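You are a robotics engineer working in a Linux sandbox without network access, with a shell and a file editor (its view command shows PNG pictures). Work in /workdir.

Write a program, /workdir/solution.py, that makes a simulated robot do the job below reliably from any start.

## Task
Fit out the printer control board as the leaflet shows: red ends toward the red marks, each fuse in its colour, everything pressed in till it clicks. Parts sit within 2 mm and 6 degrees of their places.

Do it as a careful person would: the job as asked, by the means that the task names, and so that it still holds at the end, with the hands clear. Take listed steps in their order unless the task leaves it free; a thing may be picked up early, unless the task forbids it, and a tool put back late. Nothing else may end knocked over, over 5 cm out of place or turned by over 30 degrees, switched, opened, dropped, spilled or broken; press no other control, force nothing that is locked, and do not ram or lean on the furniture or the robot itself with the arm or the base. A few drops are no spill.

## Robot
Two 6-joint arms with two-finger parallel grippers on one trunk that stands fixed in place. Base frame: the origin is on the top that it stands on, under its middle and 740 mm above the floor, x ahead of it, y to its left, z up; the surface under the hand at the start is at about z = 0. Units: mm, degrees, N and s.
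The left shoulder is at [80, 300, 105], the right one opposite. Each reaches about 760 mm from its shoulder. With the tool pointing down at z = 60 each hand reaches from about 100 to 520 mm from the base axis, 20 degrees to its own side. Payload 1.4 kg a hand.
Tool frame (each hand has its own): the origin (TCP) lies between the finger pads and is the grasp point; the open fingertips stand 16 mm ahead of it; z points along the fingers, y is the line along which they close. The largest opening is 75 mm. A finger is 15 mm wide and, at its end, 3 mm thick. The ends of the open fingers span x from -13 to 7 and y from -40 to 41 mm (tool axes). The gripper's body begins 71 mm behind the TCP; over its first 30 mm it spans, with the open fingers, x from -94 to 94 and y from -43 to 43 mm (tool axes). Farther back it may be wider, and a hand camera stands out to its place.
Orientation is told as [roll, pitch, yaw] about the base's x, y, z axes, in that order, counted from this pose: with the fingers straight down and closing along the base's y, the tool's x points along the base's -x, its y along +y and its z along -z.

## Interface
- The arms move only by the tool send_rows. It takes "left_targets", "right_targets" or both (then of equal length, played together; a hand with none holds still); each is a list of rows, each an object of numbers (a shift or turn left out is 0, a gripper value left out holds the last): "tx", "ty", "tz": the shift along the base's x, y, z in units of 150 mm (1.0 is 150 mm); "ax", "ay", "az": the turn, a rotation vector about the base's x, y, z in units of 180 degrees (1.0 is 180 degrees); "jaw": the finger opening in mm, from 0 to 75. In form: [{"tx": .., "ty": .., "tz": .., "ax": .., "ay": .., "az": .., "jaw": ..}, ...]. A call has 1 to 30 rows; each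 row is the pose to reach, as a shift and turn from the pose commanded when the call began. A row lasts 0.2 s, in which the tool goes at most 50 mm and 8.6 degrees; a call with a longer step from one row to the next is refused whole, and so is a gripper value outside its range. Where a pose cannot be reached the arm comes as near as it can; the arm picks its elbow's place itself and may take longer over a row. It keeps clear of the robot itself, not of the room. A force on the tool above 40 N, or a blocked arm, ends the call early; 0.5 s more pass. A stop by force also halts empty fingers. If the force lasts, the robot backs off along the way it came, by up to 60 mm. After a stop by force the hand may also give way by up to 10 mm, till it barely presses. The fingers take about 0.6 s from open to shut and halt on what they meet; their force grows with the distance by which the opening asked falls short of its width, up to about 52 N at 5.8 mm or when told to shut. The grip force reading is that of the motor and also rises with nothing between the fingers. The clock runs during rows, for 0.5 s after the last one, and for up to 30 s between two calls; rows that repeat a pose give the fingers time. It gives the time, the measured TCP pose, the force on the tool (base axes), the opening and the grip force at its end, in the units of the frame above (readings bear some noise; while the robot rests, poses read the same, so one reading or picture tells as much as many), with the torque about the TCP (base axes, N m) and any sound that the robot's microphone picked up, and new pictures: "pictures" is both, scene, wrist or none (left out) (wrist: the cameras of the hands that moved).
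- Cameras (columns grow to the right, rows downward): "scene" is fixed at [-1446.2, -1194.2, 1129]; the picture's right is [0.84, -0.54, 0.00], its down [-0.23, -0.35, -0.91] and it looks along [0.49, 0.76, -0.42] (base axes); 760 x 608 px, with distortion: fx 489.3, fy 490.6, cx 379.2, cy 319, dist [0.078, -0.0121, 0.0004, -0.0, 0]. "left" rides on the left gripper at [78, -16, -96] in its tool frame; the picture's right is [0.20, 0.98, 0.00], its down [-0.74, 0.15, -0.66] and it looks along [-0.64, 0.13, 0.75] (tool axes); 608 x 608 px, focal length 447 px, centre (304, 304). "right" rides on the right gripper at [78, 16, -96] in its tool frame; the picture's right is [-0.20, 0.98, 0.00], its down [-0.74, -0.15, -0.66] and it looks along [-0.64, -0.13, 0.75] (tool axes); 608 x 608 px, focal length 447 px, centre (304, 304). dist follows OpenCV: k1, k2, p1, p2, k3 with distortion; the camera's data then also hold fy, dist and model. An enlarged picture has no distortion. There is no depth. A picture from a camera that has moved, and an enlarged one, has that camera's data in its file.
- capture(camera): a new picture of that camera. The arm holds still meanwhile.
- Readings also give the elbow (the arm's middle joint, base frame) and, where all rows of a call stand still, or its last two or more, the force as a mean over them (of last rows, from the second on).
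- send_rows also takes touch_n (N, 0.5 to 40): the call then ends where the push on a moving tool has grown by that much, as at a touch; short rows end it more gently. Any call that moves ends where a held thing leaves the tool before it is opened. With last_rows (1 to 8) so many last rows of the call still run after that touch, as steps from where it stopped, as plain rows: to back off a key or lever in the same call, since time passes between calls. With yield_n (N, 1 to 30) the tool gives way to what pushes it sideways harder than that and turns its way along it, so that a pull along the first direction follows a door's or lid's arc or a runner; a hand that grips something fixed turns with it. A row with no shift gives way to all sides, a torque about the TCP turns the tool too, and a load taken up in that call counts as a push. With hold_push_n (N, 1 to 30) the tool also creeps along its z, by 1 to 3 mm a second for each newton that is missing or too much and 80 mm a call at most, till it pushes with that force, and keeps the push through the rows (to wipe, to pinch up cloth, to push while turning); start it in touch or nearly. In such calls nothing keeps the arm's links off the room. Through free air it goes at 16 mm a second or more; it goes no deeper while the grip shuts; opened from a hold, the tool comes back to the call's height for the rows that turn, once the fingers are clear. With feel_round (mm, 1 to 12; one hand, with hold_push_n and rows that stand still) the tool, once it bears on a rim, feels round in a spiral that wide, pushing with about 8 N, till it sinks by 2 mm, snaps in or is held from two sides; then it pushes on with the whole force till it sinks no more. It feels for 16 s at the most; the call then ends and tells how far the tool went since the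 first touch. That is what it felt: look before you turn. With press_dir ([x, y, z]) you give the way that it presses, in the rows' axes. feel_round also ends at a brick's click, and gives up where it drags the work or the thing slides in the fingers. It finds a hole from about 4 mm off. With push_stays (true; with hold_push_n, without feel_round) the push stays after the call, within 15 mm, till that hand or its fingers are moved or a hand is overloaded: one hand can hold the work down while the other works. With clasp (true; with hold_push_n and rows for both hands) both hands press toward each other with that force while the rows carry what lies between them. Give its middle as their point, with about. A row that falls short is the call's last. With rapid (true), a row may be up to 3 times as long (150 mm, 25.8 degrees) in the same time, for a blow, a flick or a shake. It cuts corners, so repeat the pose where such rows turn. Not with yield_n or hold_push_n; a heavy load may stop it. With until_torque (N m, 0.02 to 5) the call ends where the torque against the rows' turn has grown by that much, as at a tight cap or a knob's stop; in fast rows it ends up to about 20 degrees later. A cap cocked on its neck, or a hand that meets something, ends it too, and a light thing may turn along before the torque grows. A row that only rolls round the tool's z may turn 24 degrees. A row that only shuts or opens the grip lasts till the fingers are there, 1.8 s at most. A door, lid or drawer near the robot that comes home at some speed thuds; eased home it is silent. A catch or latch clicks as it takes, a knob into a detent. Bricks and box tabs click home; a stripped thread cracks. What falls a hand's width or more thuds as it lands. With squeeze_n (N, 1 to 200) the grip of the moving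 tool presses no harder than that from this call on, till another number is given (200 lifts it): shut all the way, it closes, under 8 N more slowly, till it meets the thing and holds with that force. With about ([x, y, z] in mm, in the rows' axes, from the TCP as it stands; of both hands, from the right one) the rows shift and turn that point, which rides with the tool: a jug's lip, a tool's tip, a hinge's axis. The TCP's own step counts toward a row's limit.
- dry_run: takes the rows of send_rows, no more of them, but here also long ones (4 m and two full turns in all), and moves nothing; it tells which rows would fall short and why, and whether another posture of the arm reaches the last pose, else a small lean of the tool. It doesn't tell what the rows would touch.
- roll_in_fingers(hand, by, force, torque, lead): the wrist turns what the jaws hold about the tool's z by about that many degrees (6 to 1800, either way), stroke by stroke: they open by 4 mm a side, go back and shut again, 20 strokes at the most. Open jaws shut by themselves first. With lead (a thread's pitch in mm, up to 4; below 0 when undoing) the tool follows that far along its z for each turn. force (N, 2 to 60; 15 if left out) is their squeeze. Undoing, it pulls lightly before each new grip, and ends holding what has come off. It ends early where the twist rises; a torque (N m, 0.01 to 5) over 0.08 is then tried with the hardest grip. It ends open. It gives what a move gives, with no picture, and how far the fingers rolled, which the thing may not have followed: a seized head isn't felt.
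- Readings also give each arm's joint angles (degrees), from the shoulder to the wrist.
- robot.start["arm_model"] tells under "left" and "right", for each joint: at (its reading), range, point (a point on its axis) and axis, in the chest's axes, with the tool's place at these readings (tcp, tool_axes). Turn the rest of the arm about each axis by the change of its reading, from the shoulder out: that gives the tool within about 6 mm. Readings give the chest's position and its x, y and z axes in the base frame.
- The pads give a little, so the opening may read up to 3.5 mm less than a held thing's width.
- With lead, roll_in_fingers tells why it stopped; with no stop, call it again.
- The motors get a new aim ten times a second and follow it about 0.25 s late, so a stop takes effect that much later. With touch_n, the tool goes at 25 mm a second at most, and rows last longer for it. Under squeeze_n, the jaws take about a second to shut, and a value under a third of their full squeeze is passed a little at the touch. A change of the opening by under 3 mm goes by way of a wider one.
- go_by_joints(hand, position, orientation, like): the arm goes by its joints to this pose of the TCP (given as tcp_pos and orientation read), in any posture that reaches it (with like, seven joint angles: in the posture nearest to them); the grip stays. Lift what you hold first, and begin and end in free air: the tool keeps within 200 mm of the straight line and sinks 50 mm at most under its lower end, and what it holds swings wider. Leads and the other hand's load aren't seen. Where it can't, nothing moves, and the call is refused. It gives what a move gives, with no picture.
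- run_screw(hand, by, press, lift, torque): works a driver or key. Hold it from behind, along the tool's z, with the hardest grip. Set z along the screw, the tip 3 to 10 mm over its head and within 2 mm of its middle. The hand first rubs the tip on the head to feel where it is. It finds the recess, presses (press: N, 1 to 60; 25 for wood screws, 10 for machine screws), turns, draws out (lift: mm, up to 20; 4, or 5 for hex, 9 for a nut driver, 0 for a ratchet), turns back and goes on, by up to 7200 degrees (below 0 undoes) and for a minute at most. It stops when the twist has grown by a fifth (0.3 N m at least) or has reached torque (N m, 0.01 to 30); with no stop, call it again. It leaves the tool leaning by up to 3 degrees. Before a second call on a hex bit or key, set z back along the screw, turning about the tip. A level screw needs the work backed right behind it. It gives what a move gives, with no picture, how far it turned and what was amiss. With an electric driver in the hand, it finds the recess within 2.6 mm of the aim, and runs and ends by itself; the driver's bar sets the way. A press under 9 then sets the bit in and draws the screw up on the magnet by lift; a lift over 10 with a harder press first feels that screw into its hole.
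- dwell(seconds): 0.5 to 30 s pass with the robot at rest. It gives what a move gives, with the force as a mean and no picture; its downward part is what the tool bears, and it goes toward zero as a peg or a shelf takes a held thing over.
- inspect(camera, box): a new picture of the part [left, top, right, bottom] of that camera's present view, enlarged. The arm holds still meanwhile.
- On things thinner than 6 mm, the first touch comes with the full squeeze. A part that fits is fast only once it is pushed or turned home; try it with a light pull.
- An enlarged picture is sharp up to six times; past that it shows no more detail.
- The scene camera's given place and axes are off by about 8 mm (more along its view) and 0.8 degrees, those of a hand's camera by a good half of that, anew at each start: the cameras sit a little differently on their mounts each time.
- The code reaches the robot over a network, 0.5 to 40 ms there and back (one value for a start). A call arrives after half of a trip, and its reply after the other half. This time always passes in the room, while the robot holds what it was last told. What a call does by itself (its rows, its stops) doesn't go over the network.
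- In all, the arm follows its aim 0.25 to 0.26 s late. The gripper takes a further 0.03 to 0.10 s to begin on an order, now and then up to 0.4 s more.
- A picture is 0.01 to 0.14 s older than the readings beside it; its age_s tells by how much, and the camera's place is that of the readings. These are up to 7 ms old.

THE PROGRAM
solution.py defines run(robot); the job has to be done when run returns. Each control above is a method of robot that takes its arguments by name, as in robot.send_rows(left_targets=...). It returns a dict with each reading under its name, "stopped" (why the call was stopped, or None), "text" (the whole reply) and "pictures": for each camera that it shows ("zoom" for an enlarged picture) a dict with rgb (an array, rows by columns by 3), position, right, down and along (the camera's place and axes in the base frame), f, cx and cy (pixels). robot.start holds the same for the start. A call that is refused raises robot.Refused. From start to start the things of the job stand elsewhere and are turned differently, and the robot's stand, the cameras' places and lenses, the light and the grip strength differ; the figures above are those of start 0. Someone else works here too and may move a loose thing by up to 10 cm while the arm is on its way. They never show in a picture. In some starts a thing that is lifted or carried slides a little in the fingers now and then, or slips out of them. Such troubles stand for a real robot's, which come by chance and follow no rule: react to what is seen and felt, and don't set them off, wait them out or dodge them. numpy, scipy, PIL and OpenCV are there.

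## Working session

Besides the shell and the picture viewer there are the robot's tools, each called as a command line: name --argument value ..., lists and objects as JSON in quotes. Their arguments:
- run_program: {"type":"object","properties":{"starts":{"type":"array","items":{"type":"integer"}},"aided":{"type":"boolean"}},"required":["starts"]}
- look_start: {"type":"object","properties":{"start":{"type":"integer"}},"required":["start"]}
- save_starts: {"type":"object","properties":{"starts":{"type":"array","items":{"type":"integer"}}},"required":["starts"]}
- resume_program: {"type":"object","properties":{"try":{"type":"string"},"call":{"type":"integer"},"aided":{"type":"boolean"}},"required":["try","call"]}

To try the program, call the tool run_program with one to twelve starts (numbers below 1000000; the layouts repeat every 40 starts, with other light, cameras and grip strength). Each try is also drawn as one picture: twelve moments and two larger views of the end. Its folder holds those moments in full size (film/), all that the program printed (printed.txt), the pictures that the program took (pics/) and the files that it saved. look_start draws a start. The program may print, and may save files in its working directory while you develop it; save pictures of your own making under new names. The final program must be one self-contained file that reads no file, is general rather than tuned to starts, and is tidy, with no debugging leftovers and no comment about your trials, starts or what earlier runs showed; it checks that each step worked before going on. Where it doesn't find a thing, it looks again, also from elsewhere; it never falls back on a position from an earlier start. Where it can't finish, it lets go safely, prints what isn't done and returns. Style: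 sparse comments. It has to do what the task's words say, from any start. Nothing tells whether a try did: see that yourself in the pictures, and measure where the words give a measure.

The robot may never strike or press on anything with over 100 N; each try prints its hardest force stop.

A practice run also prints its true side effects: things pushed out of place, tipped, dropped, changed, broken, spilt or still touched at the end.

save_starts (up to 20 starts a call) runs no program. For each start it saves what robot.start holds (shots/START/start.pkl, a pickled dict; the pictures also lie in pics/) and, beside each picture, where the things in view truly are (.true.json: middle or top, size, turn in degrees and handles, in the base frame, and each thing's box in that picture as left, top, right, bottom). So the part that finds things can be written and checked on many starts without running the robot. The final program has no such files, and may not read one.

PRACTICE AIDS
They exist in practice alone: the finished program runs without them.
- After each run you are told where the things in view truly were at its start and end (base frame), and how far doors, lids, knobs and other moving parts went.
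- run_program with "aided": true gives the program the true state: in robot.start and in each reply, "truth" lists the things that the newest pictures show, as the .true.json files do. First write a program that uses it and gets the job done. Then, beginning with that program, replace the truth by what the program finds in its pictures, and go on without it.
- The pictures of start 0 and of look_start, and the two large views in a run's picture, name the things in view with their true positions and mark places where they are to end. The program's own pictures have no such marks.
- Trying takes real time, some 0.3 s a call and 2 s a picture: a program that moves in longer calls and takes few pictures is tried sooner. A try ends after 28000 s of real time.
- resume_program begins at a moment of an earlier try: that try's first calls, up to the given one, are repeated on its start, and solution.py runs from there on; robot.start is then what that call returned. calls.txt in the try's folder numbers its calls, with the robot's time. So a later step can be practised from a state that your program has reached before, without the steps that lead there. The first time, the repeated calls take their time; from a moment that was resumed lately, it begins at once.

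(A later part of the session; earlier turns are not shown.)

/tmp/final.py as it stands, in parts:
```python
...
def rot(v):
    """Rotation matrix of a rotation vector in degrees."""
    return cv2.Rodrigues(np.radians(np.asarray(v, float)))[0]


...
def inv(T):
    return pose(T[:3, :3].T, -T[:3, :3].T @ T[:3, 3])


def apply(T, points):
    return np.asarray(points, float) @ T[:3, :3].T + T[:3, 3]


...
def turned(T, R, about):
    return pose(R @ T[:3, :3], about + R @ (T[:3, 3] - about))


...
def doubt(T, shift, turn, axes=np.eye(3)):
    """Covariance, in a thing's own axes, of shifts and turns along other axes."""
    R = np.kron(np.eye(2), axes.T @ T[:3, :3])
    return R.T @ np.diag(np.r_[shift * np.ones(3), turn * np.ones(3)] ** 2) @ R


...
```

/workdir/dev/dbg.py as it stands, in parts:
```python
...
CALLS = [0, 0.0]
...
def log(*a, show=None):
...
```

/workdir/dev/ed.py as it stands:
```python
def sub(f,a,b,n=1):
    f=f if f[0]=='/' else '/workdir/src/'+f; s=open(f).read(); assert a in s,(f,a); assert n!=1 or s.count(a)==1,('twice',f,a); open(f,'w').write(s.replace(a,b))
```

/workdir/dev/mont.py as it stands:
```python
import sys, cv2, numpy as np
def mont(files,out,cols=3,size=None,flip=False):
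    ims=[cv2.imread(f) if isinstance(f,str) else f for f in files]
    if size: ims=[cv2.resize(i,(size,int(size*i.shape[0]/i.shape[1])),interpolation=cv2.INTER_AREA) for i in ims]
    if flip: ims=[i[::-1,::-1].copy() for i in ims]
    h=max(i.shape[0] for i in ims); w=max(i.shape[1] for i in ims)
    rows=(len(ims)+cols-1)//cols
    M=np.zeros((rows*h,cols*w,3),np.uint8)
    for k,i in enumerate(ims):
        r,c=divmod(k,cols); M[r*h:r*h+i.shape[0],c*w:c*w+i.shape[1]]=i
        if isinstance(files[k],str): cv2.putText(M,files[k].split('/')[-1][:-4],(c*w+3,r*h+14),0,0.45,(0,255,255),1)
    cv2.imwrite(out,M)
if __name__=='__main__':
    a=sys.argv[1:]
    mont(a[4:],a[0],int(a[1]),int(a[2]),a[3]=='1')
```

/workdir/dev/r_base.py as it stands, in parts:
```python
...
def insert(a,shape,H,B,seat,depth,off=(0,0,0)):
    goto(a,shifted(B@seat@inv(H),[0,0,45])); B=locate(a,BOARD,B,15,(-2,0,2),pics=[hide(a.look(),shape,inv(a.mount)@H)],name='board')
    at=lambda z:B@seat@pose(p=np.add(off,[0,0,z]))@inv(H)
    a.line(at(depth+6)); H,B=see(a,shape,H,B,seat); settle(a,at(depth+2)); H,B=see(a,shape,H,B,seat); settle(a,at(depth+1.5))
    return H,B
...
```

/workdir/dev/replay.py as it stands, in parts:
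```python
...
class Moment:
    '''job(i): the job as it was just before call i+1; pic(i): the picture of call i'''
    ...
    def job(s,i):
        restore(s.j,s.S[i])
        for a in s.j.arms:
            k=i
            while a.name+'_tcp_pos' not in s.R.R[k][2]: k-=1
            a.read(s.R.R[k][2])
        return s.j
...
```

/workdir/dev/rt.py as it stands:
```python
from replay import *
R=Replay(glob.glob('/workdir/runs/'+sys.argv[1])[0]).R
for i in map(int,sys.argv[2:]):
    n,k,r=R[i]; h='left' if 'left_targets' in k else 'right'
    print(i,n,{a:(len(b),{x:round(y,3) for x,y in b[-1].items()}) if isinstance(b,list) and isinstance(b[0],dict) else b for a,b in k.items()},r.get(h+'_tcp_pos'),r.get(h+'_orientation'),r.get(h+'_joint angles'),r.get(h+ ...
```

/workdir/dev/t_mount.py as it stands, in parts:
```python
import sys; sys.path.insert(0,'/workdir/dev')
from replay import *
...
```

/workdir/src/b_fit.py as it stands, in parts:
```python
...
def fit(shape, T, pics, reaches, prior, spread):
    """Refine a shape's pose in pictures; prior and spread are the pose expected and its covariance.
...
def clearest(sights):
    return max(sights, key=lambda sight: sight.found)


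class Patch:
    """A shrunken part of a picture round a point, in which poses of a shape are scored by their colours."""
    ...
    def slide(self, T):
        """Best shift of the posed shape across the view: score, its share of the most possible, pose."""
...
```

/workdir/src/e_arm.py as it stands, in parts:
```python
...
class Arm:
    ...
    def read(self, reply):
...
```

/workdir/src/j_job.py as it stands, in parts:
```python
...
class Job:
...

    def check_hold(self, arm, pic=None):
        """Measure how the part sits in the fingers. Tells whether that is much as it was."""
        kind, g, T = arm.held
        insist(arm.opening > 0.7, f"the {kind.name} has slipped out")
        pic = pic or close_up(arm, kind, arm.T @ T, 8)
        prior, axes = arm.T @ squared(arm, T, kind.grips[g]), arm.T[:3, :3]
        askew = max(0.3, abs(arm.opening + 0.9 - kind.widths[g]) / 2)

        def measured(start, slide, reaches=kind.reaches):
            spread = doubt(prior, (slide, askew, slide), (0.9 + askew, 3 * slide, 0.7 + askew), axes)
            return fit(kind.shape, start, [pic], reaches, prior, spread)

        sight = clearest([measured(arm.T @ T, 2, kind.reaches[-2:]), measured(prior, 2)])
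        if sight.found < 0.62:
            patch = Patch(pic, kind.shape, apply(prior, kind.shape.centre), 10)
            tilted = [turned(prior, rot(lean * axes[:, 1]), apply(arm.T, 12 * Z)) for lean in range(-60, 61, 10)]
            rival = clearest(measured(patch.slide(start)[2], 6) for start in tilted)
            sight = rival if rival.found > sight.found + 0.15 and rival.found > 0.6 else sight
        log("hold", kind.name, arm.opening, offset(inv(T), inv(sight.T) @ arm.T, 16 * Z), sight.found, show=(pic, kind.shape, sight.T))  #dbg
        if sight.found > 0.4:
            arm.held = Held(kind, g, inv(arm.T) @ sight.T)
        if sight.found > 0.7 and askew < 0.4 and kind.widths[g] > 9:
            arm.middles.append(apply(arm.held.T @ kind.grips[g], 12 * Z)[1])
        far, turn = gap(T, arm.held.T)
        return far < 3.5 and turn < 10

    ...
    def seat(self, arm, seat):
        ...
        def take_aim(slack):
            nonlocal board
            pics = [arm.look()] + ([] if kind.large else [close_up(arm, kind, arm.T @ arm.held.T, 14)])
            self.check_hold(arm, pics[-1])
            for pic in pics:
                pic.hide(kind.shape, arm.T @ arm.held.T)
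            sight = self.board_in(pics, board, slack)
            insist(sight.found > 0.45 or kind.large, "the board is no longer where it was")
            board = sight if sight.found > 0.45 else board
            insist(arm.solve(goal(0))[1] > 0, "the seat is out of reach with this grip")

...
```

View /tmp/m.png

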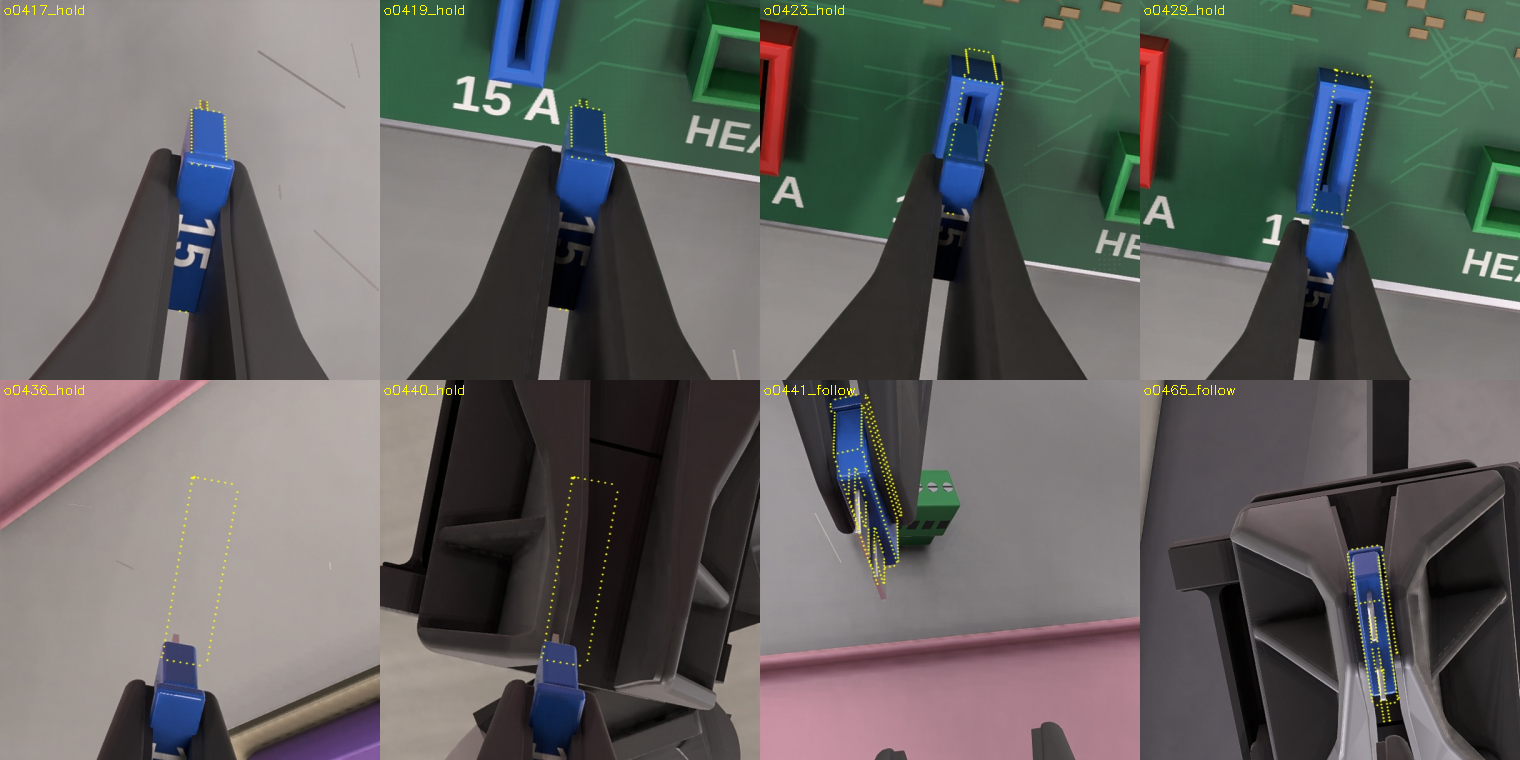

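```bash
cd /workdir; cat > /tmp/h.py <<'E'
import glob,re,numpy as np
for f in sorted(glob.glob('/workdir/runs/04[0-4]_*/log.txt')):
    L=open(f).read().split('\n'); last=''; 
    for k,l in enumerate(L):
        if ' STEP ' in l or ' grasp ' in l or ' pushed ' in l or ' PICK ' in l: last=' '.join(l.split()[3:5]); n=0
        m=re.match(r'(\d+) t\d+ c\d+ hold (.*?) ([\d.]+) \[(.*)\] ([\d.]+)',l)
        if m:
            n+=1
            o=np.array(m[4].split(),float); fd=float(m[5])
            if (np.linalg.norm(o[:3])>4 or np.linalg.norm(o[3:])>12) and fd>0.4 or fd<=0.4 and '209' not in f and '238' not in f:
                print(f.split('/')[-2],m[1],m[2],o,fd,'after',last,n)
E
python3 /tmp/h.py
```

```text
040_start104 429 red fuse [-4.  -0.1 -1.1  0.7 -1.8 -0.2] 0.78 after grasp red 1
040_start104 543 wireless module [ 1.  -0.  -0.1  0.1 -9.8  0.3] 0.4 after STEP seat 2
040_start104 568 wireless module [ 0.   0.   0.2 -0.  -1.2  0.1] 0.36 after pushed [-1.1 1
040_start104 576 wireless module [ 0.   0.   0.2 -0.  -1.4  0.1] 0.37 after pushed [-2.7 1
040_start92 156 stepper driver [ 0.3  0.4 -9.9 -0.4  1.3  0.6] 0.84 after STEP seat 1
040_start92 328 blue fuse [-6.5 -0.1 -0.5  0.5  2.  -0.7] 0.64 after grasp blue 1
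040_start95 316 blue fuse [-4.6 -0.  -1.4  0.5 -0.8 -0.1] 0.68 after grasp blue 1
040_start95 322 blue fuse [-1.2  0.  -0.3 -0.4  0.7  0.1] 0.32 after STEP seat 2
040_start95 374 red fuse [-5.2 -0.1 -0.7  0.4 -1.6 -0.2] 0.71 after grasp red 1
040_start95 380 red fuse [-0.8  0.   0.  -0.5  1.7  0.1] 0.28 after STEP seat 2
040_start95 447 terminal block [ 0.2 -0.1 -0.3 -0.2 -0.7  0.1] 0.19 after grasp terminal 1
040_start95 449 terminal block [ 1.5 -0.4 -0.7 -1.1 -1.4 -0.1] 0.25 after STEP seat 1
040_start95 453 terminal block [-5.1 -0.1 -3.3 -0.6  1.7 -0.1] 0.61 after STEP seat 2
041_start125 311 blue fuse [-0.1 -0.  -0.2 -0.3 -1.  -0. ] 0.32 after STEP seat 2
041_start126 420 red fuse [-0.1 -0.  -0.   0.  -0.6 -0. ] 0.38 after pushed [-1. 1
041_start130 184 stepper driver [-1.3  0.6 -9.1 -1.2  5.3  0.7] 0.83 after STEP seat 1
041_start131 352 blue fuse [-2.5 -0.  -3.2  0.1  4.8 -0. ] 0.75 after grasp blue 1
041_start132 637 fan bridge [-1.6  0.1 -5.  -0.4  1.3  0.6] 0.9 after STEP seat 1
041_start137 585 fan bridge [-0.4 -0.  -4.3  0.   0.4 -0.5] 0.86 after STEP seat 1
042_start140 308 blue fuse [-1.   0.2 -8.3  0.2  8.3  0.2] 0.68 after pushed [-0.4 1
042_start140 334 red fuse [-0.   0.   0.1  0.1  1.4 -0.2] 0.27 after grasp red 1
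042_start140 337 red fuse [-0.1  0.   0.3  0.1  1.6 -0.1] 0.22 after STEP pass 1
042_start141 436 red fuse [-3.2 -0.1 -3.8  0.2 -2.6 -0.1] 0.84 after grasp red 1
042_start142 491 fan bridge [-7.7 -0.  -9.4  0.4  0.1 -0. ] 0.86 after grasp fan 1
042_start147 322 blue fuse [-0.2  0.1 -0.2 -0.1  2.2  0.2] 0.36 after STEP seat 2
042_start150 332 red fuse [-9.1  0.1 -4.4  0.3 10.   0.1] 0.76 after STEP seat 2
042_start152 333 red fuse [ 4.7 -0.1 -6.8 -0.3 -1.9 -0.2] 0.86 after grasp red 1
042_start153 354 red fuse [ 2.8  0.1 -6.4 -0.1  5.5  0.2] 0.78 after grasp red 1
042_start155 333 red fuse [ 3.8  0.1 -6.2 -0.1  1.   0.4] 0.86 after grasp red 1
043_start162 725 fan bridge [-2.4  0.  -5.8 -0.6  1.3 -0.3] 0.88 after STEP seat 1
043_start168 472 red fuse [-0.1  0.1 -0.6 -0.1 -2.3  0.2] 0.25 after pushed [-1.8 1
043_start174 540 wireless module [12.2 -0.3  2.6  0.4 31.6 -0.8] 0.6 after pushed [-0.5 1
043_start174 547 wireless module [ -8.6   0.2  -8.7  -0.6 -31.8   0.8] 0.89 after pushed [-0.5 2
043_start198 414 red fuse [-3.   0.1 -7.8  0.3  6.2  0.2] 0.66 after pushed [-0.7 1
043_start198 421 red fuse [-0.5 -0.2 -0.3 -0.3  0.4 -0.2] 0.05 after pushed [-0.7 2
043_start198 425 red fuse [ 3.  -0.2  6.3 -0.4 -3.2 -0.4] 0.66 after STEP pass 1
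044_start209 755 blue fuse [  8.6   0.4 -15.    0.8  -1.4   0.3] 0.81 after grasp blue 1
044_start209 966 red fuse [  5.3   0.3 -14.9   0.3   0.3   0.3] 0.75 after grasp red 1
044_start234 413 red fuse [-3.9  0.2 -9.   0.2 14.   0.2] 0.64 after STEP seat 2
044_start236 355 blue fuse [ 4.2  0.1 -5.6  0.1  0.5  0.3] 0.61 after grasp blue 1
044_start236 412 red fuse [ 1.7 -1.1 -0.  -0.   0.  -0.5] 0.17 after grasp red 1
044_start236 415 red fuse [ 2.  -0.8  0.2  0.1 -1.2 -0.7] 0.22 after STEP pass 1
044_start238 164 stepper driver [-2.6  1.   5.4 -5.7 27.6 -3.1] 0.91 after STEP seat 1
044_start238 423 blue fuse [-11.2  -0.    0.2  -0.4   3.8  -0.1] 0.76 after STEP seat 2
044_start238 429 blue fuse [-6.4  0.2 -2.3  0.4 13.4 -0.1] 0.69 after pushed [-0.4 1
044_start238 585 red fuse [-7.8 -0.  -2.3 -0.1 15.9 -0.1] 0.74 after STEP seat 2
044_start238 592 red fuse [  7.5   0.    3.7   0.  -15.7   0.1] 0.83 after STEP seat 3
044_start239 395 red fuse [ 0.3  0.1 -0.  -0.2 -0.3  0.4] 0.36 after grasp red 1
044_start239 414 red fuse [-4.7 -0.3  1.8 -0.6  4.2  8.6] 0.89 after grasp red 1
```

```bash
cd /workdir; python3 - <<'E'
import sys; sys.path.insert(0,'/workdir/dev')
from ed import sub
sub('j_job.py','''    def check_hold(self, arm, pic=None):
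''','''    def check_hold(self, arm, pic=None, proof=0.6):
''')
sub('j_job.py','''        if sight.found < 0.62:
            patch = Patch(pic, kind.shape, apply(prior, kind.shape.centre), 10)
            tilted = [turned(prior, rot(lean * axes[:, 1]), apply(arm.T, 12 * Z)) for lean in range(-60, 61, 10)]
            rival = clearest(measured(patch.slide(start)[2], 6) for start in tilted)
            sight = rival if rival.found > sight.found + 0.15 and rival.found > 0.6 else sight
''','''        for near, doubtful in ((prior, 0.62), (arm.T @ inv(kind.grips[g]), 0.4)):
            if sight.found < doubtful:
                patch = Patch(pic, kind.shape, apply(near, kind.shape.centre), 10)
                tilted = [turned(near, rot(lean * axes[:, 1]), apply(arm.T, 12 * Z)) for lean in range(-60, 61, 10)]
                rival = clearest(measured(patch.slide(start)[2], 6) for start in tilted)
                sight = rival if rival.found > max(sight.found + 0.15, proof) else sight
''')
sub('j_job.py','''            self.check_hold(arm, pics[-1])
''','''            self.check_hold(arm, pics[-1], 0.85)  # a socket of the part's colour can pass for it
''')
E
cat > /tmp/th.py <<'E'
import sys; sys.path.insert(0,'/workdir/dev')
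from replay import *
os.makedirs('/tmp/th',exist_ok=True); os.chdir('/tmp/th')
for run,calls in (('044_start238',[(423,.85),(436,.6),(440,.6),(448,.6),(585,.85),(164,.6)]),('044_start234',[(413,.85)]),('044_start236',[(412,.6),(415,.6),(355,.6)]),('044_start239',[(395,.6)]),('043_start198',[(414,.85),(425,.6)]),('042_start140',[(334,.6),(337,.6)])):
    M=Moment(run)
    for c,proof in calls:
        pic=M.pic(c); j=M.job(c-1); arm=pic.arm; T=arm.held.T; CALLS[0]=c; j.check_hold(arm,pic,proof)
        print(run,c,open('log.txt').read().split('\n')[-2][:120])
E
OMP_NUM_THREADS=1 python3 /tmp/th.py; cd /tmp/th; python3 /workdir/dev/mont.py /tmp/m.png 5 300 0 o*.jpg
```

```text
044_start238 423 423 t0 c1 hold blue fuse 4.20 [-0.1 0.1 -0. -0.15 -0.09 0.16] 0.50
044_start238 436 436 t0 c2 hold blue fuse 4.20 [ 15.27 0.04 8.22 0.02 -13.08 0.44] 0.74
044_start238 440 440 t0 c2 hold blue fuse 4.20 [ 14.86 0.03 8.51 0.05 -13.23 0.44] 0.75
044_start238 448 448 t0 c3 hold blue fuse 4.20 [ 15.36 0.04 8.14 0.01 -12.83 0.45] 0.74
044_start238 585 585 t0 c3 hold red fuse 4.20 [-0.17 0.07 -0.35 -0.06 0.48 0.11] 0.37
044_start238 164 164 t0 c4 hold stepper driver 13.10 [-2.58 1. 5.41 -5.73 27.58 -3.08] 0.91
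044_start234 413 413 t0 c5 hold red fuse 4.40 [-0. -0.01 -0.02 -0.03 -0.15 -0.01] 0.41
044_start236 412 412 t0 c6 hold red fuse 20.00 [ 1.69 -1.08 -0.01 -0.03 0. -0.47] 0.17
044_start236 415 415 t0 c7 hold red fuse 19.90 [ 2.03 -0.78 0.18 0.09 -1.24 -0.7 ] 0.22
044_start236 355 355 t0 c7 hold blue fuse 4.30 [ 4.24 0.12 -5.57 0.11 0.48 0.27] 0.61
044_start239 395 395 t0 c8 hold red fuse 18.90 [ 0.28 0.08 -0. -0.21 -0.29 0.36] 0.36
043_start198 414 414 t0 c9 hold red fuse 4.40 [-0.03 -0. -0.04 0.01 -0.4 -0.01] 0.47
043_start198 425 425 t0 c9 hold red fuse 4.40 [ 3.04 -0.24 6.31 -0.42 -3.21 -0.41] 0.66
042_start140 334 334 t0 c10 hold red fuse 17.80 [-0.03 0.01 0.08 0.13 1.38 -0.17] 0.27
042_start140 337 337 t0 c11 hold red fuse 17.80 [-0.07 0.02 0.32 0.07 1.64 -0.07] 0.22
```

View /tmp/m.png

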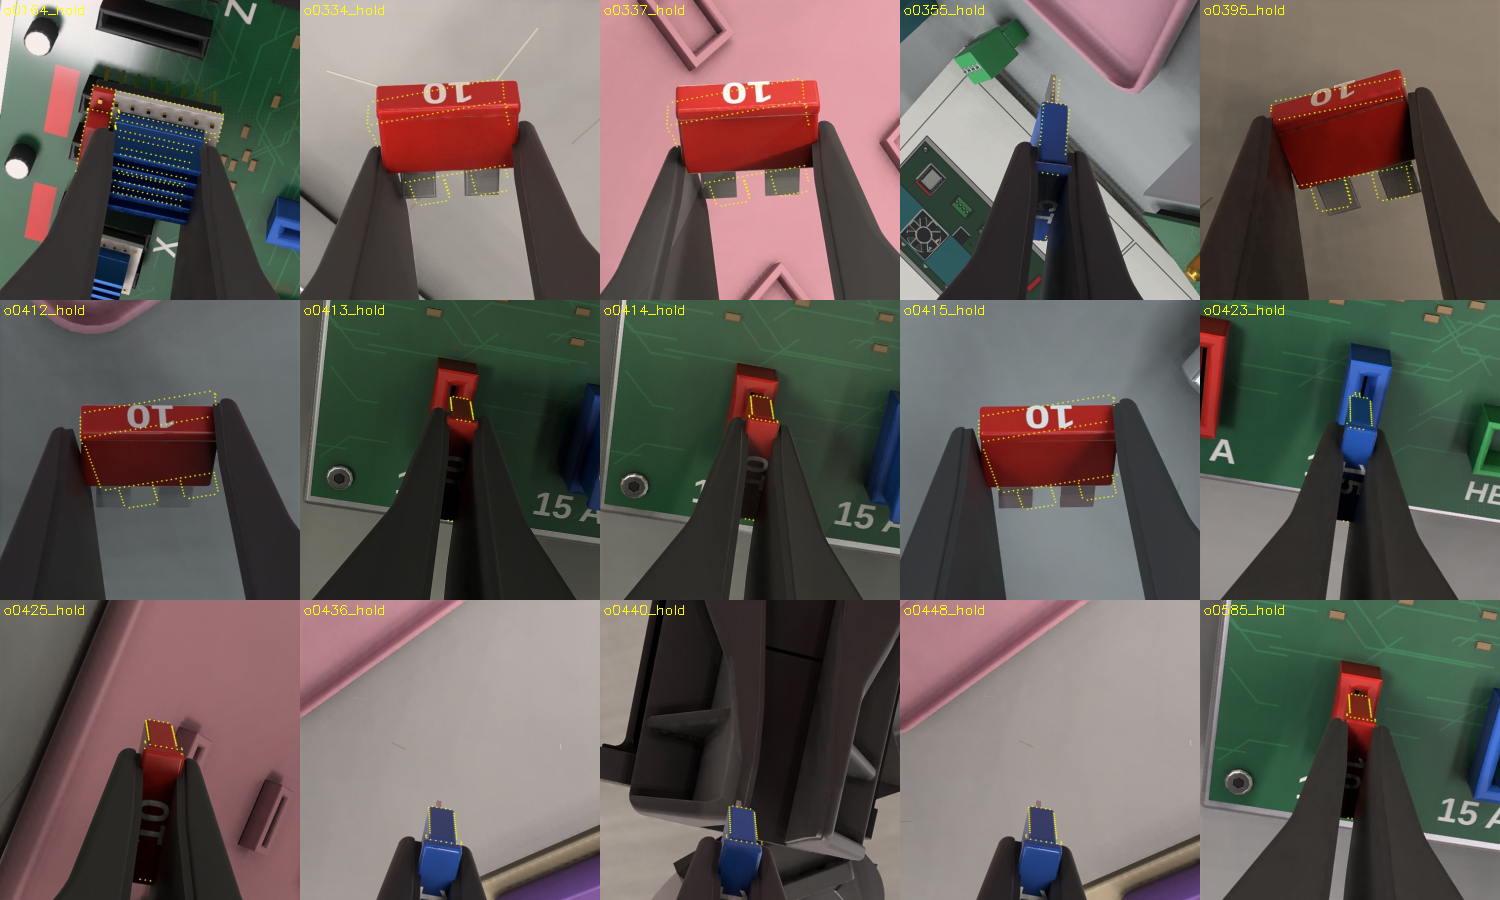

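```bash
cd /workdir; python3 - <<'E'
import sys; sys.path.insert(0,'/workdir/dev')
from ed import sub
sub('j_job.py','''        askew = max(0.3, abs(arm.opening + 0.9 - kind.widths[g]) / 2)

        def measured(start, slide, reaches=kind.reaches):
            spread = doubt(prior, (slide, askew, slide), (0.9 + askew, 3 * slide, 0.7 + askew), axes)
            return fit(kind.shape, start, [pic], reaches, prior, spread)

        sight = clearest([measured(arm.T @ T, 2, kind.reaches[-2:]), measured(prior, 2)])
        for near, doubtful in ((prior, 0.62), (arm.T @ inv(kind.grips[g]), 0.4)):
''','''        askew = max(0.3, abs(arm.opening + 0.9 - kind.widths[g]) / 2)

        def measured(start, slide, twist=askew, reaches=kind.reaches):
            spread = doubt(prior, (slide, askew, slide), (0.9 + twist, 3 * slide, 0.7 + twist), axes)
            return fit(kind.shape, start, [pic], reaches, prior, spread)

        sight = clearest([measured(arm.T @ T, 2, reaches=kind.reaches[-2:]), measured(prior, 2)])
        for near, twist, doubtful in ((prior, askew, 0.62), (arm.T @ inv(kind.grips[g]), 8, 0.4)):
''')
sub('j_job.py','''measured(patch.slide(start)[2], 6) for''','''measured(patch.slide(start)[2], 6, twist) for''')
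E
rm /tmp/th/*.jpg; OMP_NUM_THREADS=1 python3 /tmp/th.py; cd /tmp/th; python3 /workdir/dev/mont.py /tmp/m.png 5 300 0 o0334* o0337* o0395* o041[25]* o0436* o0440* o0448* o0585* o0413*
```

```text
044_start238 423 423 t0 c1 hold blue fuse 4.20 [-0.1 0.1 -0. -0.15 -0.09 0.16] 0.50
044_start238 436 436 t0 c2 hold blue fuse 4.20 [-0.69 -0.16 0.02 -0.32 0.89 0.37] 0.02
044_start238 440 440 t0 c2 hold blue fuse 4.20 [-0.68 -0.17 0.05 -0.33 0.9 0.37] 0.02
044_start238 448 448 t0 c3 hold blue fuse 4.20 [-0.69 -0.16 0.02 -0.32 0.89 0.37] 0.02
044_start238 585 585 t0 c3 hold red fuse 4.20 [-0.17 0.07 -0.35 -0.06 0.48 0.11] 0.37
044_start238 164 164 t0 c4 hold stepper driver 13.10 [-2.58 1. 5.41 -5.73 27.58 -3.08] 0.91
044_start234 413 413 t0 c5 hold red fuse 4.40 [-0. -0.01 -0.02 -0.03 -0.15 -0.01] 0.41
044_start236 412 412 t0 c6 hold red fuse 20.00 [ 2.1 0.32 0.34 -3.21 -0.08 -14.37] 0.90
044_start236 415 415 t0 c6 hold red fuse 19.90 [ 1.87 0.28 0.67 -2.82 -0.07 -12.84] 0.91
044_start236 355 355 t0 c7 hold blue fuse 4.30 [ 4.24 0.12 -5.57 0.11 0.48 0.27] 0.61
044_start239 395 395 t0 c7 hold red fuse 18.90 [ 0.57 0.29 -1.31 -0.16 5.26 6.44] 0.90
043_start198 414 414 t0 c8 hold red fuse 4.40 [-0.03 -0. -0.04 0.01 -0.4 -0.01] 0.47
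043_start198 425 425 t0 c8 hold red fuse 4.40 [ 3.04 -0.24 6.31 -0.42 -3.21 -0.41] 0.66
042_start140 334 334 t0 c9 hold red fuse 17.80 [ -1.55 1.06 1.61 -3.51 1.74 -10.98] 0.92
042_start140 337 337 t0 c10 hold red fuse 17.80 [ -1.52 1.01 1.52 -3.3 1.89 -10.6 ] 0.92
```

View /tmp/m.png

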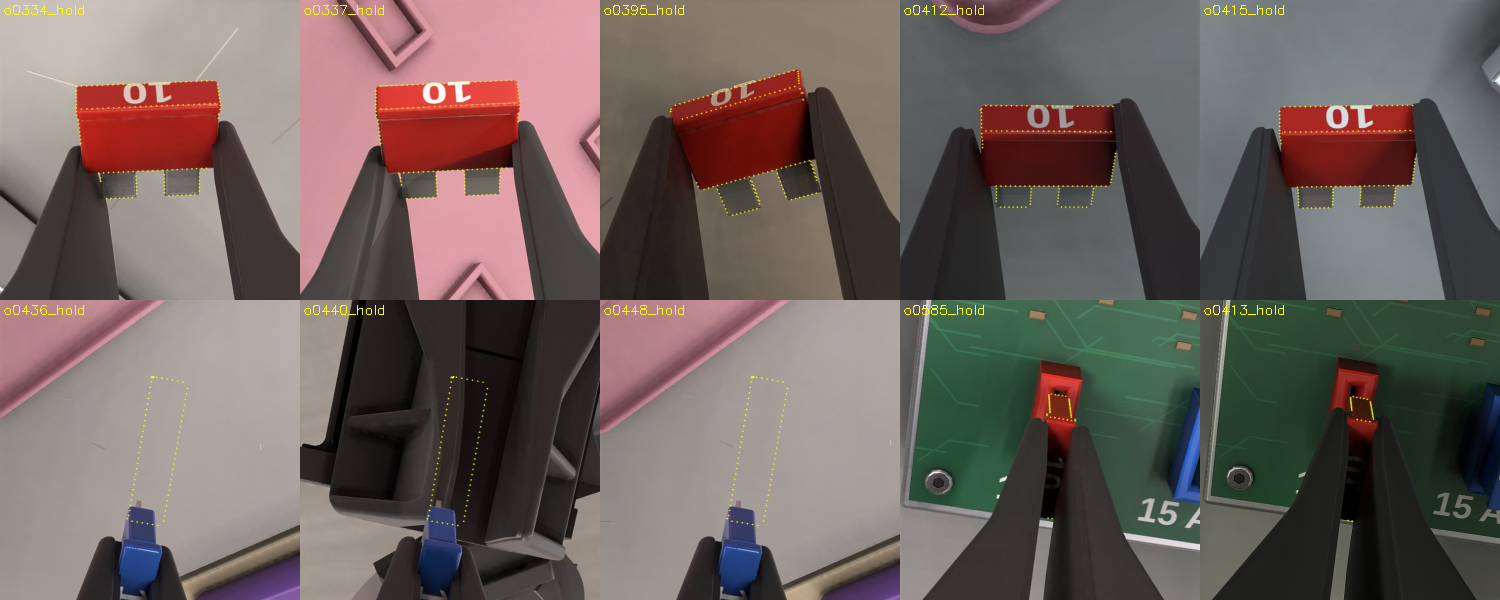

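```bash
cd /workdir; python3 - <<'E'
import sys; sys.path.insert(0,'/workdir/dev')
from ed import sub
sub('j_job.py','''        def measured(start, slide, twist=askew, reaches=kind.reaches):
            spread = doubt(prior, (slide, askew, slide), (0.9 + twist, 3 * slide, 0.7 + twist), axes)
            return fit(kind.shape, start, [pic], reaches, prior, spread)

        sight = clearest([measured(arm.T @ T, 2, reaches=kind.reaches[-2:]), measured(prior, 2)])
        for near, twist, doubtful in ((prior, askew, 0.62), (arm.T @ inv(kind.grips[g]), 8, 0.4)):
''','''        def measured(start, near=prior, slide=2, twist=askew, reaches=kind.reaches):
            spread = doubt(near, (slide, askew, slide), (0.9 + twist, 3 * slide, 0.7 + twist), axes)
            return fit(kind.shape, start, [pic], reaches, near, spread)

        sight = clearest([measured(arm.T @ T, reaches=kind.reaches[-2:]), measured(prior)])
        planned = arm.T @ inv(kind.grips[g])
        for near, twist, doubtful in ((prior, askew, 0.62), (prior, 8, 0.52), (planned, askew, 0.4)):
''')
sub('j_job.py','''measured(patch.slide(start)[2], 6, twist) for''','''measured(patch.slide(start)[2], near, 6, twist) for''')
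E
rm /tmp/th/*.jpg; OMP_NUM_THREADS=1 python3 /tmp/th.py; sed -n '/def check_hold/,/def release/p' src/j_job.py
```

```text
044_start238 423 423 t0 c2 hold blue fuse 4.20 [-0.1 0.1 -0. -0.15 -0.09 0.16] 0.50
044_start238 436 436 t0 c3 hold blue fuse 4.20 [ 17.39 -0.28 6. -0.17 -18.57 0.33] 0.83
044_start238 440 440 t0 c4 hold blue fuse 4.20 [ 16.95 -0.27 6.3 -0.27 -17.91 0.32] 0.83
044_start238 448 448 t0 c5 hold blue fuse 4.20 [ 17.44 -0.27 5.95 -0.22 -18.61 0.32] 0.83
044_start238 585 585 t0 c6 hold red fuse 4.20 [-0.17 0.07 -0.35 -0.06 0.48 0.11] 0.37
044_start238 164 164 t0 c7 hold stepper driver 13.10 [-2.58 1. 5.41 -5.73 27.58 -3.08] 0.91
044_start234 413 413 t0 c8 hold red fuse 4.40 [-0. -0.01 -0.02 -0.03 -0.15 -0.01] 0.41
044_start236 412 412 t0 c9 hold red fuse 20.00 [ 2.08 0.33 0.36 -3.2 -0.09 -14.38] 0.91
044_start236 415 415 t0 c10 hold red fuse 19.90 [ 1.88 0.28 0.66 -2.82 -0.06 -12.84] 0.91
044_start236 355 355 t0 c11 hold blue fuse 4.30 [ 4.24 0.12 -5.57 0.11 0.48 0.27] 0.61
044_start239 395 395 t0 c12 hold red fuse 18.90 [ 0.59 0.29 -1.34 -0.21 5.31 6.39] 0.90
043_start198 414 414 t0 c13 hold red fuse 4.40 [-0.03 -0. -0.04 0.01 -0.4 -0.01] 0.47
043_start198 425 425 t0 c13 hold red fuse 4.40 [ 3.04 -0.24 6.31 -0.42 -3.21 -0.41] 0.66
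042_start140 334 334 t0 c14 hold red fuse 17.80 [ -1.55 1.06 1.6 -3.51 1.74 -10.98] 0.92
042_start140 337 337 t0 c15 hold red fuse 17.80 [ -1.51 1.01 1.51 -3.32 1.93 -10.59] 0.92
    def check_hold(self, arm, pic=None, proof=0.6):
        """Measure how the part sits in the fingers. Tells whether that is much as it was."""
        kind, g, T = arm.held
        insist(arm.opening > 0.7, f"the {kind.name} has slipped out")
        pic = pic or close_up(arm, kind, arm.T @ T, 8)
        prior, axes = arm.T @ squared(arm, T, kind.grips[g]), arm.T[:3, :3]
        askew = max(0.3, abs(arm.opening + 0.9 - kind.widths[g]) / 2)

        def measured(start, near=prior, slide=2, twist=askew, reaches=kind.reaches):
            spread = doubt(near, (slide, askew, slide), (0.9 + twist, 3 * slide, 0.7 + twist), axes)
            return fit(kind.shape, start, [pic], reaches, near, spread)

        sight = clearest([measured(arm.T @ T, reaches=kind.reaches[-2:]), measured(prior)])
        planned = arm.T @ inv(kind.grips[g])
        for near, twist, doubtful in ((prior, askew, 0.62), (prior, 8, 0.52), (planned, askew, 0.4)):
            if sight.found < doubtful:
                patch = Patch(pic, kind.shape, apply(near, kind.shape.centre), 10)
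                tilted = [turned(near, rot(lean * axes[:, 1]), apply(arm.T, 12 * Z)) for lean in range(-60, 61, 10)]
                rival = clearest(measured(patch.slide(start)[2], near, 6, twist) for start in tilted)
                sight = rival if rival.found > max(sight.found + 0.15, proof) else sight
        log("hold", kind.name, arm.opening, offset(inv(T), inv(sight.T) @ arm.T, 16 * Z), sight.found, show=(pic, kind.shape, sight.T))  #dbg
        if sight.found > 0.4:
            arm.held = Held(kind, g, inv(arm.T) @ sight.T)
        if sight.found > 0.7 and askew < 0.4 and kind.widths[g] > 9:
            arm.middles.append(apply(arm.held.T @ kind.grips[g], 12 * Z)[1])
        far, turn = gap(T, arm.held.T)
        return far < 3.5 and turn < 10

    def release(self, arm, spare):
```

```bash
cd /workdir; cat > /tmp/d.py <<'E'
import glob,re,numpy as np
rows=[]
for f in sorted(glob.glob('/workdir/runs/04[1-4]_*/log.txt')):
    if '209' in f: continue
    L=open(f).read().split('\n')
    for k,l in enumerate(L):
        m=re.match(r'(\d+) t\d+ c\d+ down \[(.*?)\] ?(.*)',l)
        if m:
            o=np.array(m[2].split(),float)
            nx=[x for x in L[k+1:k+4] if ' grasp ' in x or 'SETBACK' in x]
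            miss=any('SETBACK' in x for x in L[k+1:k+4])
            if o[2]<-2.5 or miss: print(f.split('/')[-2],m[1],o,m[3][:10],miss,' '.join(nx[0].split()[3:8]) if nx else '')
E
python3 /tmp/d.py
```

```text
041_start126 291 [-0.5  0.2 -3.7] stopped in False 
041_start130 262 [ 1.4 -0.4 -2.7] stopped in False grasp blue fuse 17.50 19.10
041_start131 166 [-1.4  0.8 -2.9] None False grasp stepper driver 14.00 10.30
041_start131 478 [ 0.7  1.6 -0.6] None True grasp wireless module 21.20 13.20
042_start141 352 [-0.6 -0.3 -6.1] stopped in True grasp red fuse 0.00 19.10
042_start141 373 [ 0.1  0.8 -5.6] stopped in True grasp red fuse 0.00 19.10
042_start141 394 [ 0.1 -0.2 -4.8] stopped in False 
042_start148 552 [-2.9 -0.8 -2.9] None False grasp fan bridge 43.30 44
042_start149 344 [ 3.6 -0.3 -3.5] stopped in False grasp red fuse 17.70 19.10
042_start153 237 [-2.1  0.6 -3.2] None False grasp stepper driver 8.90 10.30
043_start162 382 [-1.4  0.8 -6.5] stopped in True grasp blue fuse 0.00 19.10
043_start162 435 [-1.1 -0.9 -6.4] stopped in True grasp blue fuse 0.00 19.10
043_start168 283 [-3.   0.9 -3.5] None False grasp stepper driver 19.50 20.60
043_start169 158 [-3.4 -1.5 -4.3] None False grasp stepper driver 9.10 10.30
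043_start174 360 [-0.4 -0.9 -2.6] stopped in False 
043_start183 267 [ 0.5 -0.9 -2.7] stopped in False 
043_start191 344 [ 0.1  1.3 -2.7] stopped in False grasp blue fuse 17.80 19.10
043_start196 317 [-1.3 -2.  -0.9] None True grasp stepper driver 12.80 18.40
043_start196 470 [-0.8 -0.5 -4.4] stopped in True grasp blue fuse 0.10 19.10
043_start196 500 [-0.9 -0.3 -4. ] stopped in True grasp blue fuse 0.00 19.10
043_start196 527 [ 0.5 -0.4 -5.2] stopped in False 
043_start196 689 [-0.3 -0.7 -3.8] stopped in False 
043_start196 872 [ 3.2 -1.9 -3.3] None False grasp wireless module 26.10 27.00
043_start198 306 [ 1.   0.5 -3.6] stopped in True grasp blue fuse 0.10 19.10
043_start198 326 [ 2.2  1.9 -3.5] stopped in False grasp blue fuse 17.60 19.10
043_start198 485 [-1.9 -0.1 -2.8] None False grasp terminal block 11.70 13.10
043_start199 248 [-2.7 -1.6 -3.2] None False grasp stepper driver 19.50 18.40
044_start204 344 [-2.5 -0.2 -3.2] None False grasp red fuse 17.70 19.10
044_start206 363 [ 2.3  0.2 -3.1] stopped in False grasp red fuse 17.50 19.10
044_start212 284 [ 0.5 -0.6 -3.2] stopped in False 
044_start214 391 [ 0.8 -0.3 -5.3] stopped in False 
044_start214 544 [-4.1 -0.7 -4.6] None False grasp terminal block 11.90 13.10
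044_start221 371 [ 0.1  0.6 -4.8] stopped in True grasp red fuse 0.00 19.10
044_start221 390 [-1.2 -0.3 -5. ] stopped in True grasp red fuse 0.20 19.10
044_start221 409 [ 1.5 -0.8 -3.3] stopped in False 
044_start234 284 [ 0.4 -0.7 -3.5] stopped in False 
044_start236 273 [-1.3 -1.6 -2.8] None False grasp stepper driver 19.80 20.60
044_start236 384 [-0.1 -0.8 -4.4] stopped in False 
044_start238 372 [ 1.6  0.9 -7. ] stopped in True grasp blue fuse 0.10 19.10
```

```bash
cd /workdir; for a in "042_start141 350 351 353 371 372" "043_start162 380 381 433 434" "044_start221 369 370 388 389 407 408" "044_start238 370 371 390 391 392 393 394 395" "043_start198 304 305"; do echo $a; python3 dev/rt.py $a | cut -c1-330; done; cd runs; python3 ../dev/mont.py /tmp/m.png 4 380 0 042_start141/o0352_follow.jpg 042_start141/o0373_follow.jpg 043_start162/o0382_follow.jpg 043_start162/o0435_follow.jpg 044_start221/o0371_follow.jpg 044_start221/o0390_follow.jpg 044_start238/o0372_follow.jpg 043_start198/o0306_follow.jpg
```

```text
042_start141 350 351 353 371 372
350 send_rows {'right_targets': (1, {'tx': -0.015, 'ty': 0.01, 'tz': -0.006, 'ax': 0.001, 'ay': -0.004, 'az': -0.001})} [239.0, -121.7, 37.7] [-1.5, -5.7, 64.7] [47.7, 2.9, 0.0, 121.2, 50.0, 89.8, -16.9] [2.2, 1.6, 0.7] | 
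351 send_rows {'right_targets': (5, {'tx': -0.004, 'ty': 0.001, 'tz': -0.135, 'ax': 0.001, 'ay': 0.003, 'az': 0.002}), 'touch_n': 10} [238.6, -121.9, 29.7] [-1.5, -5.8, 64.7] [47.6, 3.3, 0.0, 122.7, 48.0, 89.7, -17.0] [-1.6, -2.2, 1.4] | stopped in row 5 (right hand): the force on the tool changed by as much as was asked; the co
353 send_rows {'right_targets': (1, {'tx': 0.0, 'ty': 0.0, 'tz': 0.0, 'ax': 0.0, 'ay': 0.0, 'az': 0.0, 'jaw': 0.0})} [238.4, -121.9, 29.9] [-1.4, -5.8, 64.7] [47.6, 3.3, 0.0, 122.7, 48.0, 89.6, -17.0] [0.0, 0.2, 0.3] | 
371 send_rows {'right_targets': (1, {'tx': -0.025, 'ty': 0.002, 'tz': -0.027, 'ax': 0.002, 'ay': 0.001, 'az': -0.0})} [237.1, -126.1, 37.6] [-1.6, -5.9, 64.4] [47.3, 1.7, 0.0, 122.5, 49.7, 89.9, -17.0] [0.4, -0.9, 2.5] | 
372 send_rows {'right_targets': (4, {'tx': -0.006, 'ty': -0.002, 'tz': -0.132, 'ax': -0.001, 'ay': 0.0, 'az': 0.001}), 'touch_n': 10} [235.6, -126.4, 29.4] [-1.6, -5.9, 64.4] [47.5, 2.1, 0.0, 124.0, 47.7, 89.8, -16.8] [-1.9, -2.5, -0.1] | stopped in row 4 (right hand): the force on the tool changed by as much as was asked; the c
043_start162 380 381 433 434
380 send_rows {'left_targets': (1, {'tx': -0.001, 'ty': -0.001, 'tz': -0.038, 'ax': -0.001, 'ay': -0.001, 'az': -0.001})} [296.2, 47.4, 69.7] [4.2, -5.7, 7.6] [44.6, 22.7, 0.0, 89.1, 68.0, 97.0, 52.4] [4.7, -3.8, 0.5] | 
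381 send_rows {'left_targets': (4, {'tx': 0.005, 'ty': -0.003, 'tz': -0.126, 'ax': 0.001, 'ay': -0.001, 'az': -0.001}), 'touch_n': 10} [296.0, 47.3, 64.5] [3.9, -5.9, 7.6] [44.6, 22.6, 0.0, 90.5, 66.4, 97.0, 52.4] [-2.0, 2.5, -1.1] | stopped in row 4 (left hand): the force on the tool changed by as much as was asked; the command
433 send_rows {'right_targets': (1, {'tx': -0.012, 'ty': -0.008, 'tz': -0.019, 'ax': -0.003, 'ay': -0.002, 'az': -0.0})} [290.7, 13.7, 70.7] [-1.9, -5.8, 12.5] [51.8, 31.4, 0.0, 76.0, 69.3, 95.2, 39.2] [-2.4, -4.2, -2.2] | 
434 send_rows {'right_targets': (4, {'tx': 0.004, 'ty': -0.0, 'tz': -0.132, 'ax': -0.0, 'ay': 0.0, 'az': 0.003}), 'touch_n': 10} [290.6, 13.6, 64.6] [-2.0, -5.8, 12.5] [51.8, 31.5, 0.0, 77.2, 68.0, 95.2, 39.2] [-2.4, -4.4, -0.9] | stopped in row 4 (right hand): the force on the tool changed by as much as was asked; the commanded
044_start221 369 370 388 389 407 408
369 send_rows {'right_targets': (1, {'tx': -0.008, 'ty': 0.019, 'tz': -0.014, 'ax': 0.007, 'ay': -0.0, 'az': 0.0})} [236.1, -126.4, 38.1] [-1.8, -5.1, 64.7] [47.7, 2.1, 0.0, 122.0, 50.5, 90.2, -17.0] [0.5, 0.1, 0.4] | 
370 send_rows {'right_targets': (5, {'tx': 0.002, 'ty': -0.0, 'tz': -0.135, 'ax': 0.0, 'ay': 0.001, 'az': 0.003}), 'touch_n': 10} [236.4, -126.4, 29.2] [-1.4, -5.1, 64.7] [47.5, 3.0, 0.0, 123.2, 48.5, 89.9, -17.1] [-1.2, -2.6, 3.2] | stopped in row 5 (right hand): the force on the tool changed by as much as was asked; the comman
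388 send_rows {'right_targets': (1, {'tx': 0.009, 'ty': 0.012, 'tz': -0.016, 'ax': 0.002, 'ay': -0.004, 'az': -0.001})} [236.7, -126.1, 37.1] [-1.3, -5.6, 64.9] [47.3, 2.0, 0.0, 122.3, 50.0, 89.5, -17.5] [1.5, 0.4, 0.8] | 
389 send_rows {'right_targets': (4, {'tx': 0.005, 'ty': 0.007, 'tz': -0.125, 'ax': 0.0, 'ay': -0.0, 'az': 0.004}), 'touch_n': 10} [237.2, -125.3, 29.1] [-1.2, -5.6, 64.9] [47.3, 2.9, 0.0, 123.3, 48.1, 89.5, -17.6] [-0.2, -1.1, 3.5] | stopped in row 4 (right hand): the force on the tool changed by as much as was asked; the comman
407 inspect {'camera': 'left', 'box': [240, 179, 346, 285]} None None None None | 5.74 times; it has an f, cx and cy of its own
408 send_rows {'left_targets': (1, {'tx': -0.006, 'ty': 0.005, 'tz': -0.011, 'ax': 0.0, 'ay': 0.0, 'az': 0.002})} [225.3, -145.9, 44.6] [-4.3, 0.8, 28.3] [64.1, 43.4, 0.0, 63.4, 68.9, 89.4, 92.5] [2.7, -5.1, 0.1] | 
044_start238 370 371 390 391 392 393 394 395
370 send_rows {'right_targets': (1, {'tx': -0.003, 'ty': 0.009, 'tz': -0.03, 'ax': 0.006, 'ay': -0.001, 'az': 0.002})} [500.1, -250.3, 28.8] [-2.2, -8.4, -87.6] [3.9, 43.1, 0.0, 66.3, 73.1, 98.3, 91.9] [-6.1, 0.1, -0.8] | 
371 send_rows {'right_targets': (5, {'tx': -0.004, 'ty': -0.008, 'tz': -0.137, 'ax': -0.002, 'ay': 0.001, 'az': 0.001}), 'touch_n': 10} [501.0, -248.1, 22.4] [-1.7, -8.2, -87.3] [4.1, 43.0, 0.0, 67.7, 71.2, 98.1, 91.7] [-2.3, -0.1, -0.9] | stopped in row 4 (right hand): the force on the tool changed by as much as was asked; the 
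390 send_rows {'right_targets': (1, {'tx': -0.029, 'ty': 0.011, 'tz': -0.03, 'ax': 0.002, 'ay': 0.003, 'az': 0.002})} [500.1, -249.6, 26.9] [-2.3, -7.8, -87.4] [3.8, 43.2, 0.0, 66.4, 72.8, 97.7, 91.5] [-4.5, 0.5, -1.4] | 
391 send_rows {'right_targets': (1, {'tx': -0.005, 'ty': -0.012, 'tz': 0.015, 'ax': -0.003, 'ay': -0.0, 'az': -0.003})} [498.0, -250.9, 27.2] [-2.5, -8.1, -87.6] [3.7, 42.9, 0.0, 67.0, 72.8, 98.0, 91.7] [3.6, 0.3, -0.3] | 
392 send_rows {'right_targets': (1, {'tx': 0.013, 'ty': 0.001, 'tz': 0.01, 'ax': 0.0, 'ay': -0.002, 'az': 0.0})} [498.1, -251.5, 28.3] [-2.3, -8.0, -87.7] [3.7, 42.6, 0.0, 67.1, 72.7, 98.0, 91.7] [5.6, 0.8, 0.0] | 
393 send_rows {'right_targets': (1, {'tx': 0.013, 'ty': 0.005, 'tz': 0.006, 'ax': -0.001, 'ay': -0.001, 'az': 0.001})} [501.0, -250.8, 31.7] [-1.8, -8.0, -87.7] [3.7, 42.8, 0.0, 66.0, 73.2, 98.0, 91.7] [-7.2, -1.2, -0.8] | 
394 send_rows {'right_targets': (5, {'tx': 0.001, 'ty': 0.001, 'tz': -0.144, 'ax': -0.001, 'ay': 0.0, 'az': 0.0}), 'touch_n': 10} [500.6, -248.3, 24.1] [-1.8, -7.8, -87.5] [4.0, 43.0, 0.0, 67.4, 71.6, 97.8, 91.7] [-5.7, -0.8, -1.1] | stopped in row 4 (right hand): the force on the tool changed by as much as was asked; the comman
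395 send_rows {'right_targets': (4, {'tx': -0.0, 'ty': -0.024, 'tz': -0.103, 'ax': -0.003, 'ay': 0.002, 'az': -0.001}), 'touch_n': 10} [500.7, -250.6, 14.9] [-1.6, -7.9, -87.8] [3.7, 43.0, 0.0, 69.5, 69.2, 97.8, 91.7] [-5.7, -0.5, 6.2] | 
043_start198 304 305
304 send_rows {'right_targets': (1, {'tx': -0.012, 'ty': 0.005, 'tz': -0.016, 'ax': -0.003, 'ay': 0.0, 'az': 0.001})} [501.3, -243.9, 29.5] [-2.6, -6.6, -87.3] [4.0, 44.0, 0.0, 64.6, 74.2, 96.6, 91.6] [-6.6, -1.3, -0.3] | 
305 send_rows {'right_targets': (4, {'tx': -0.005, 'ty': -0.003, 'tz': -0.129, 'ax': -0.001, 'ay': 0.001, 'az': -0.002}), 'touch_n': 10} [501.0, -243.0, 20.7] [-2.5, -6.5, -87.2] [4.2, 44.1, 0.0, 66.4, 72.1, 96.5, 91.6] [-4.3, -0.1, -1.2] | stopped in row 4 (right hand): the force on the tool changed by as much as was asked; the
```

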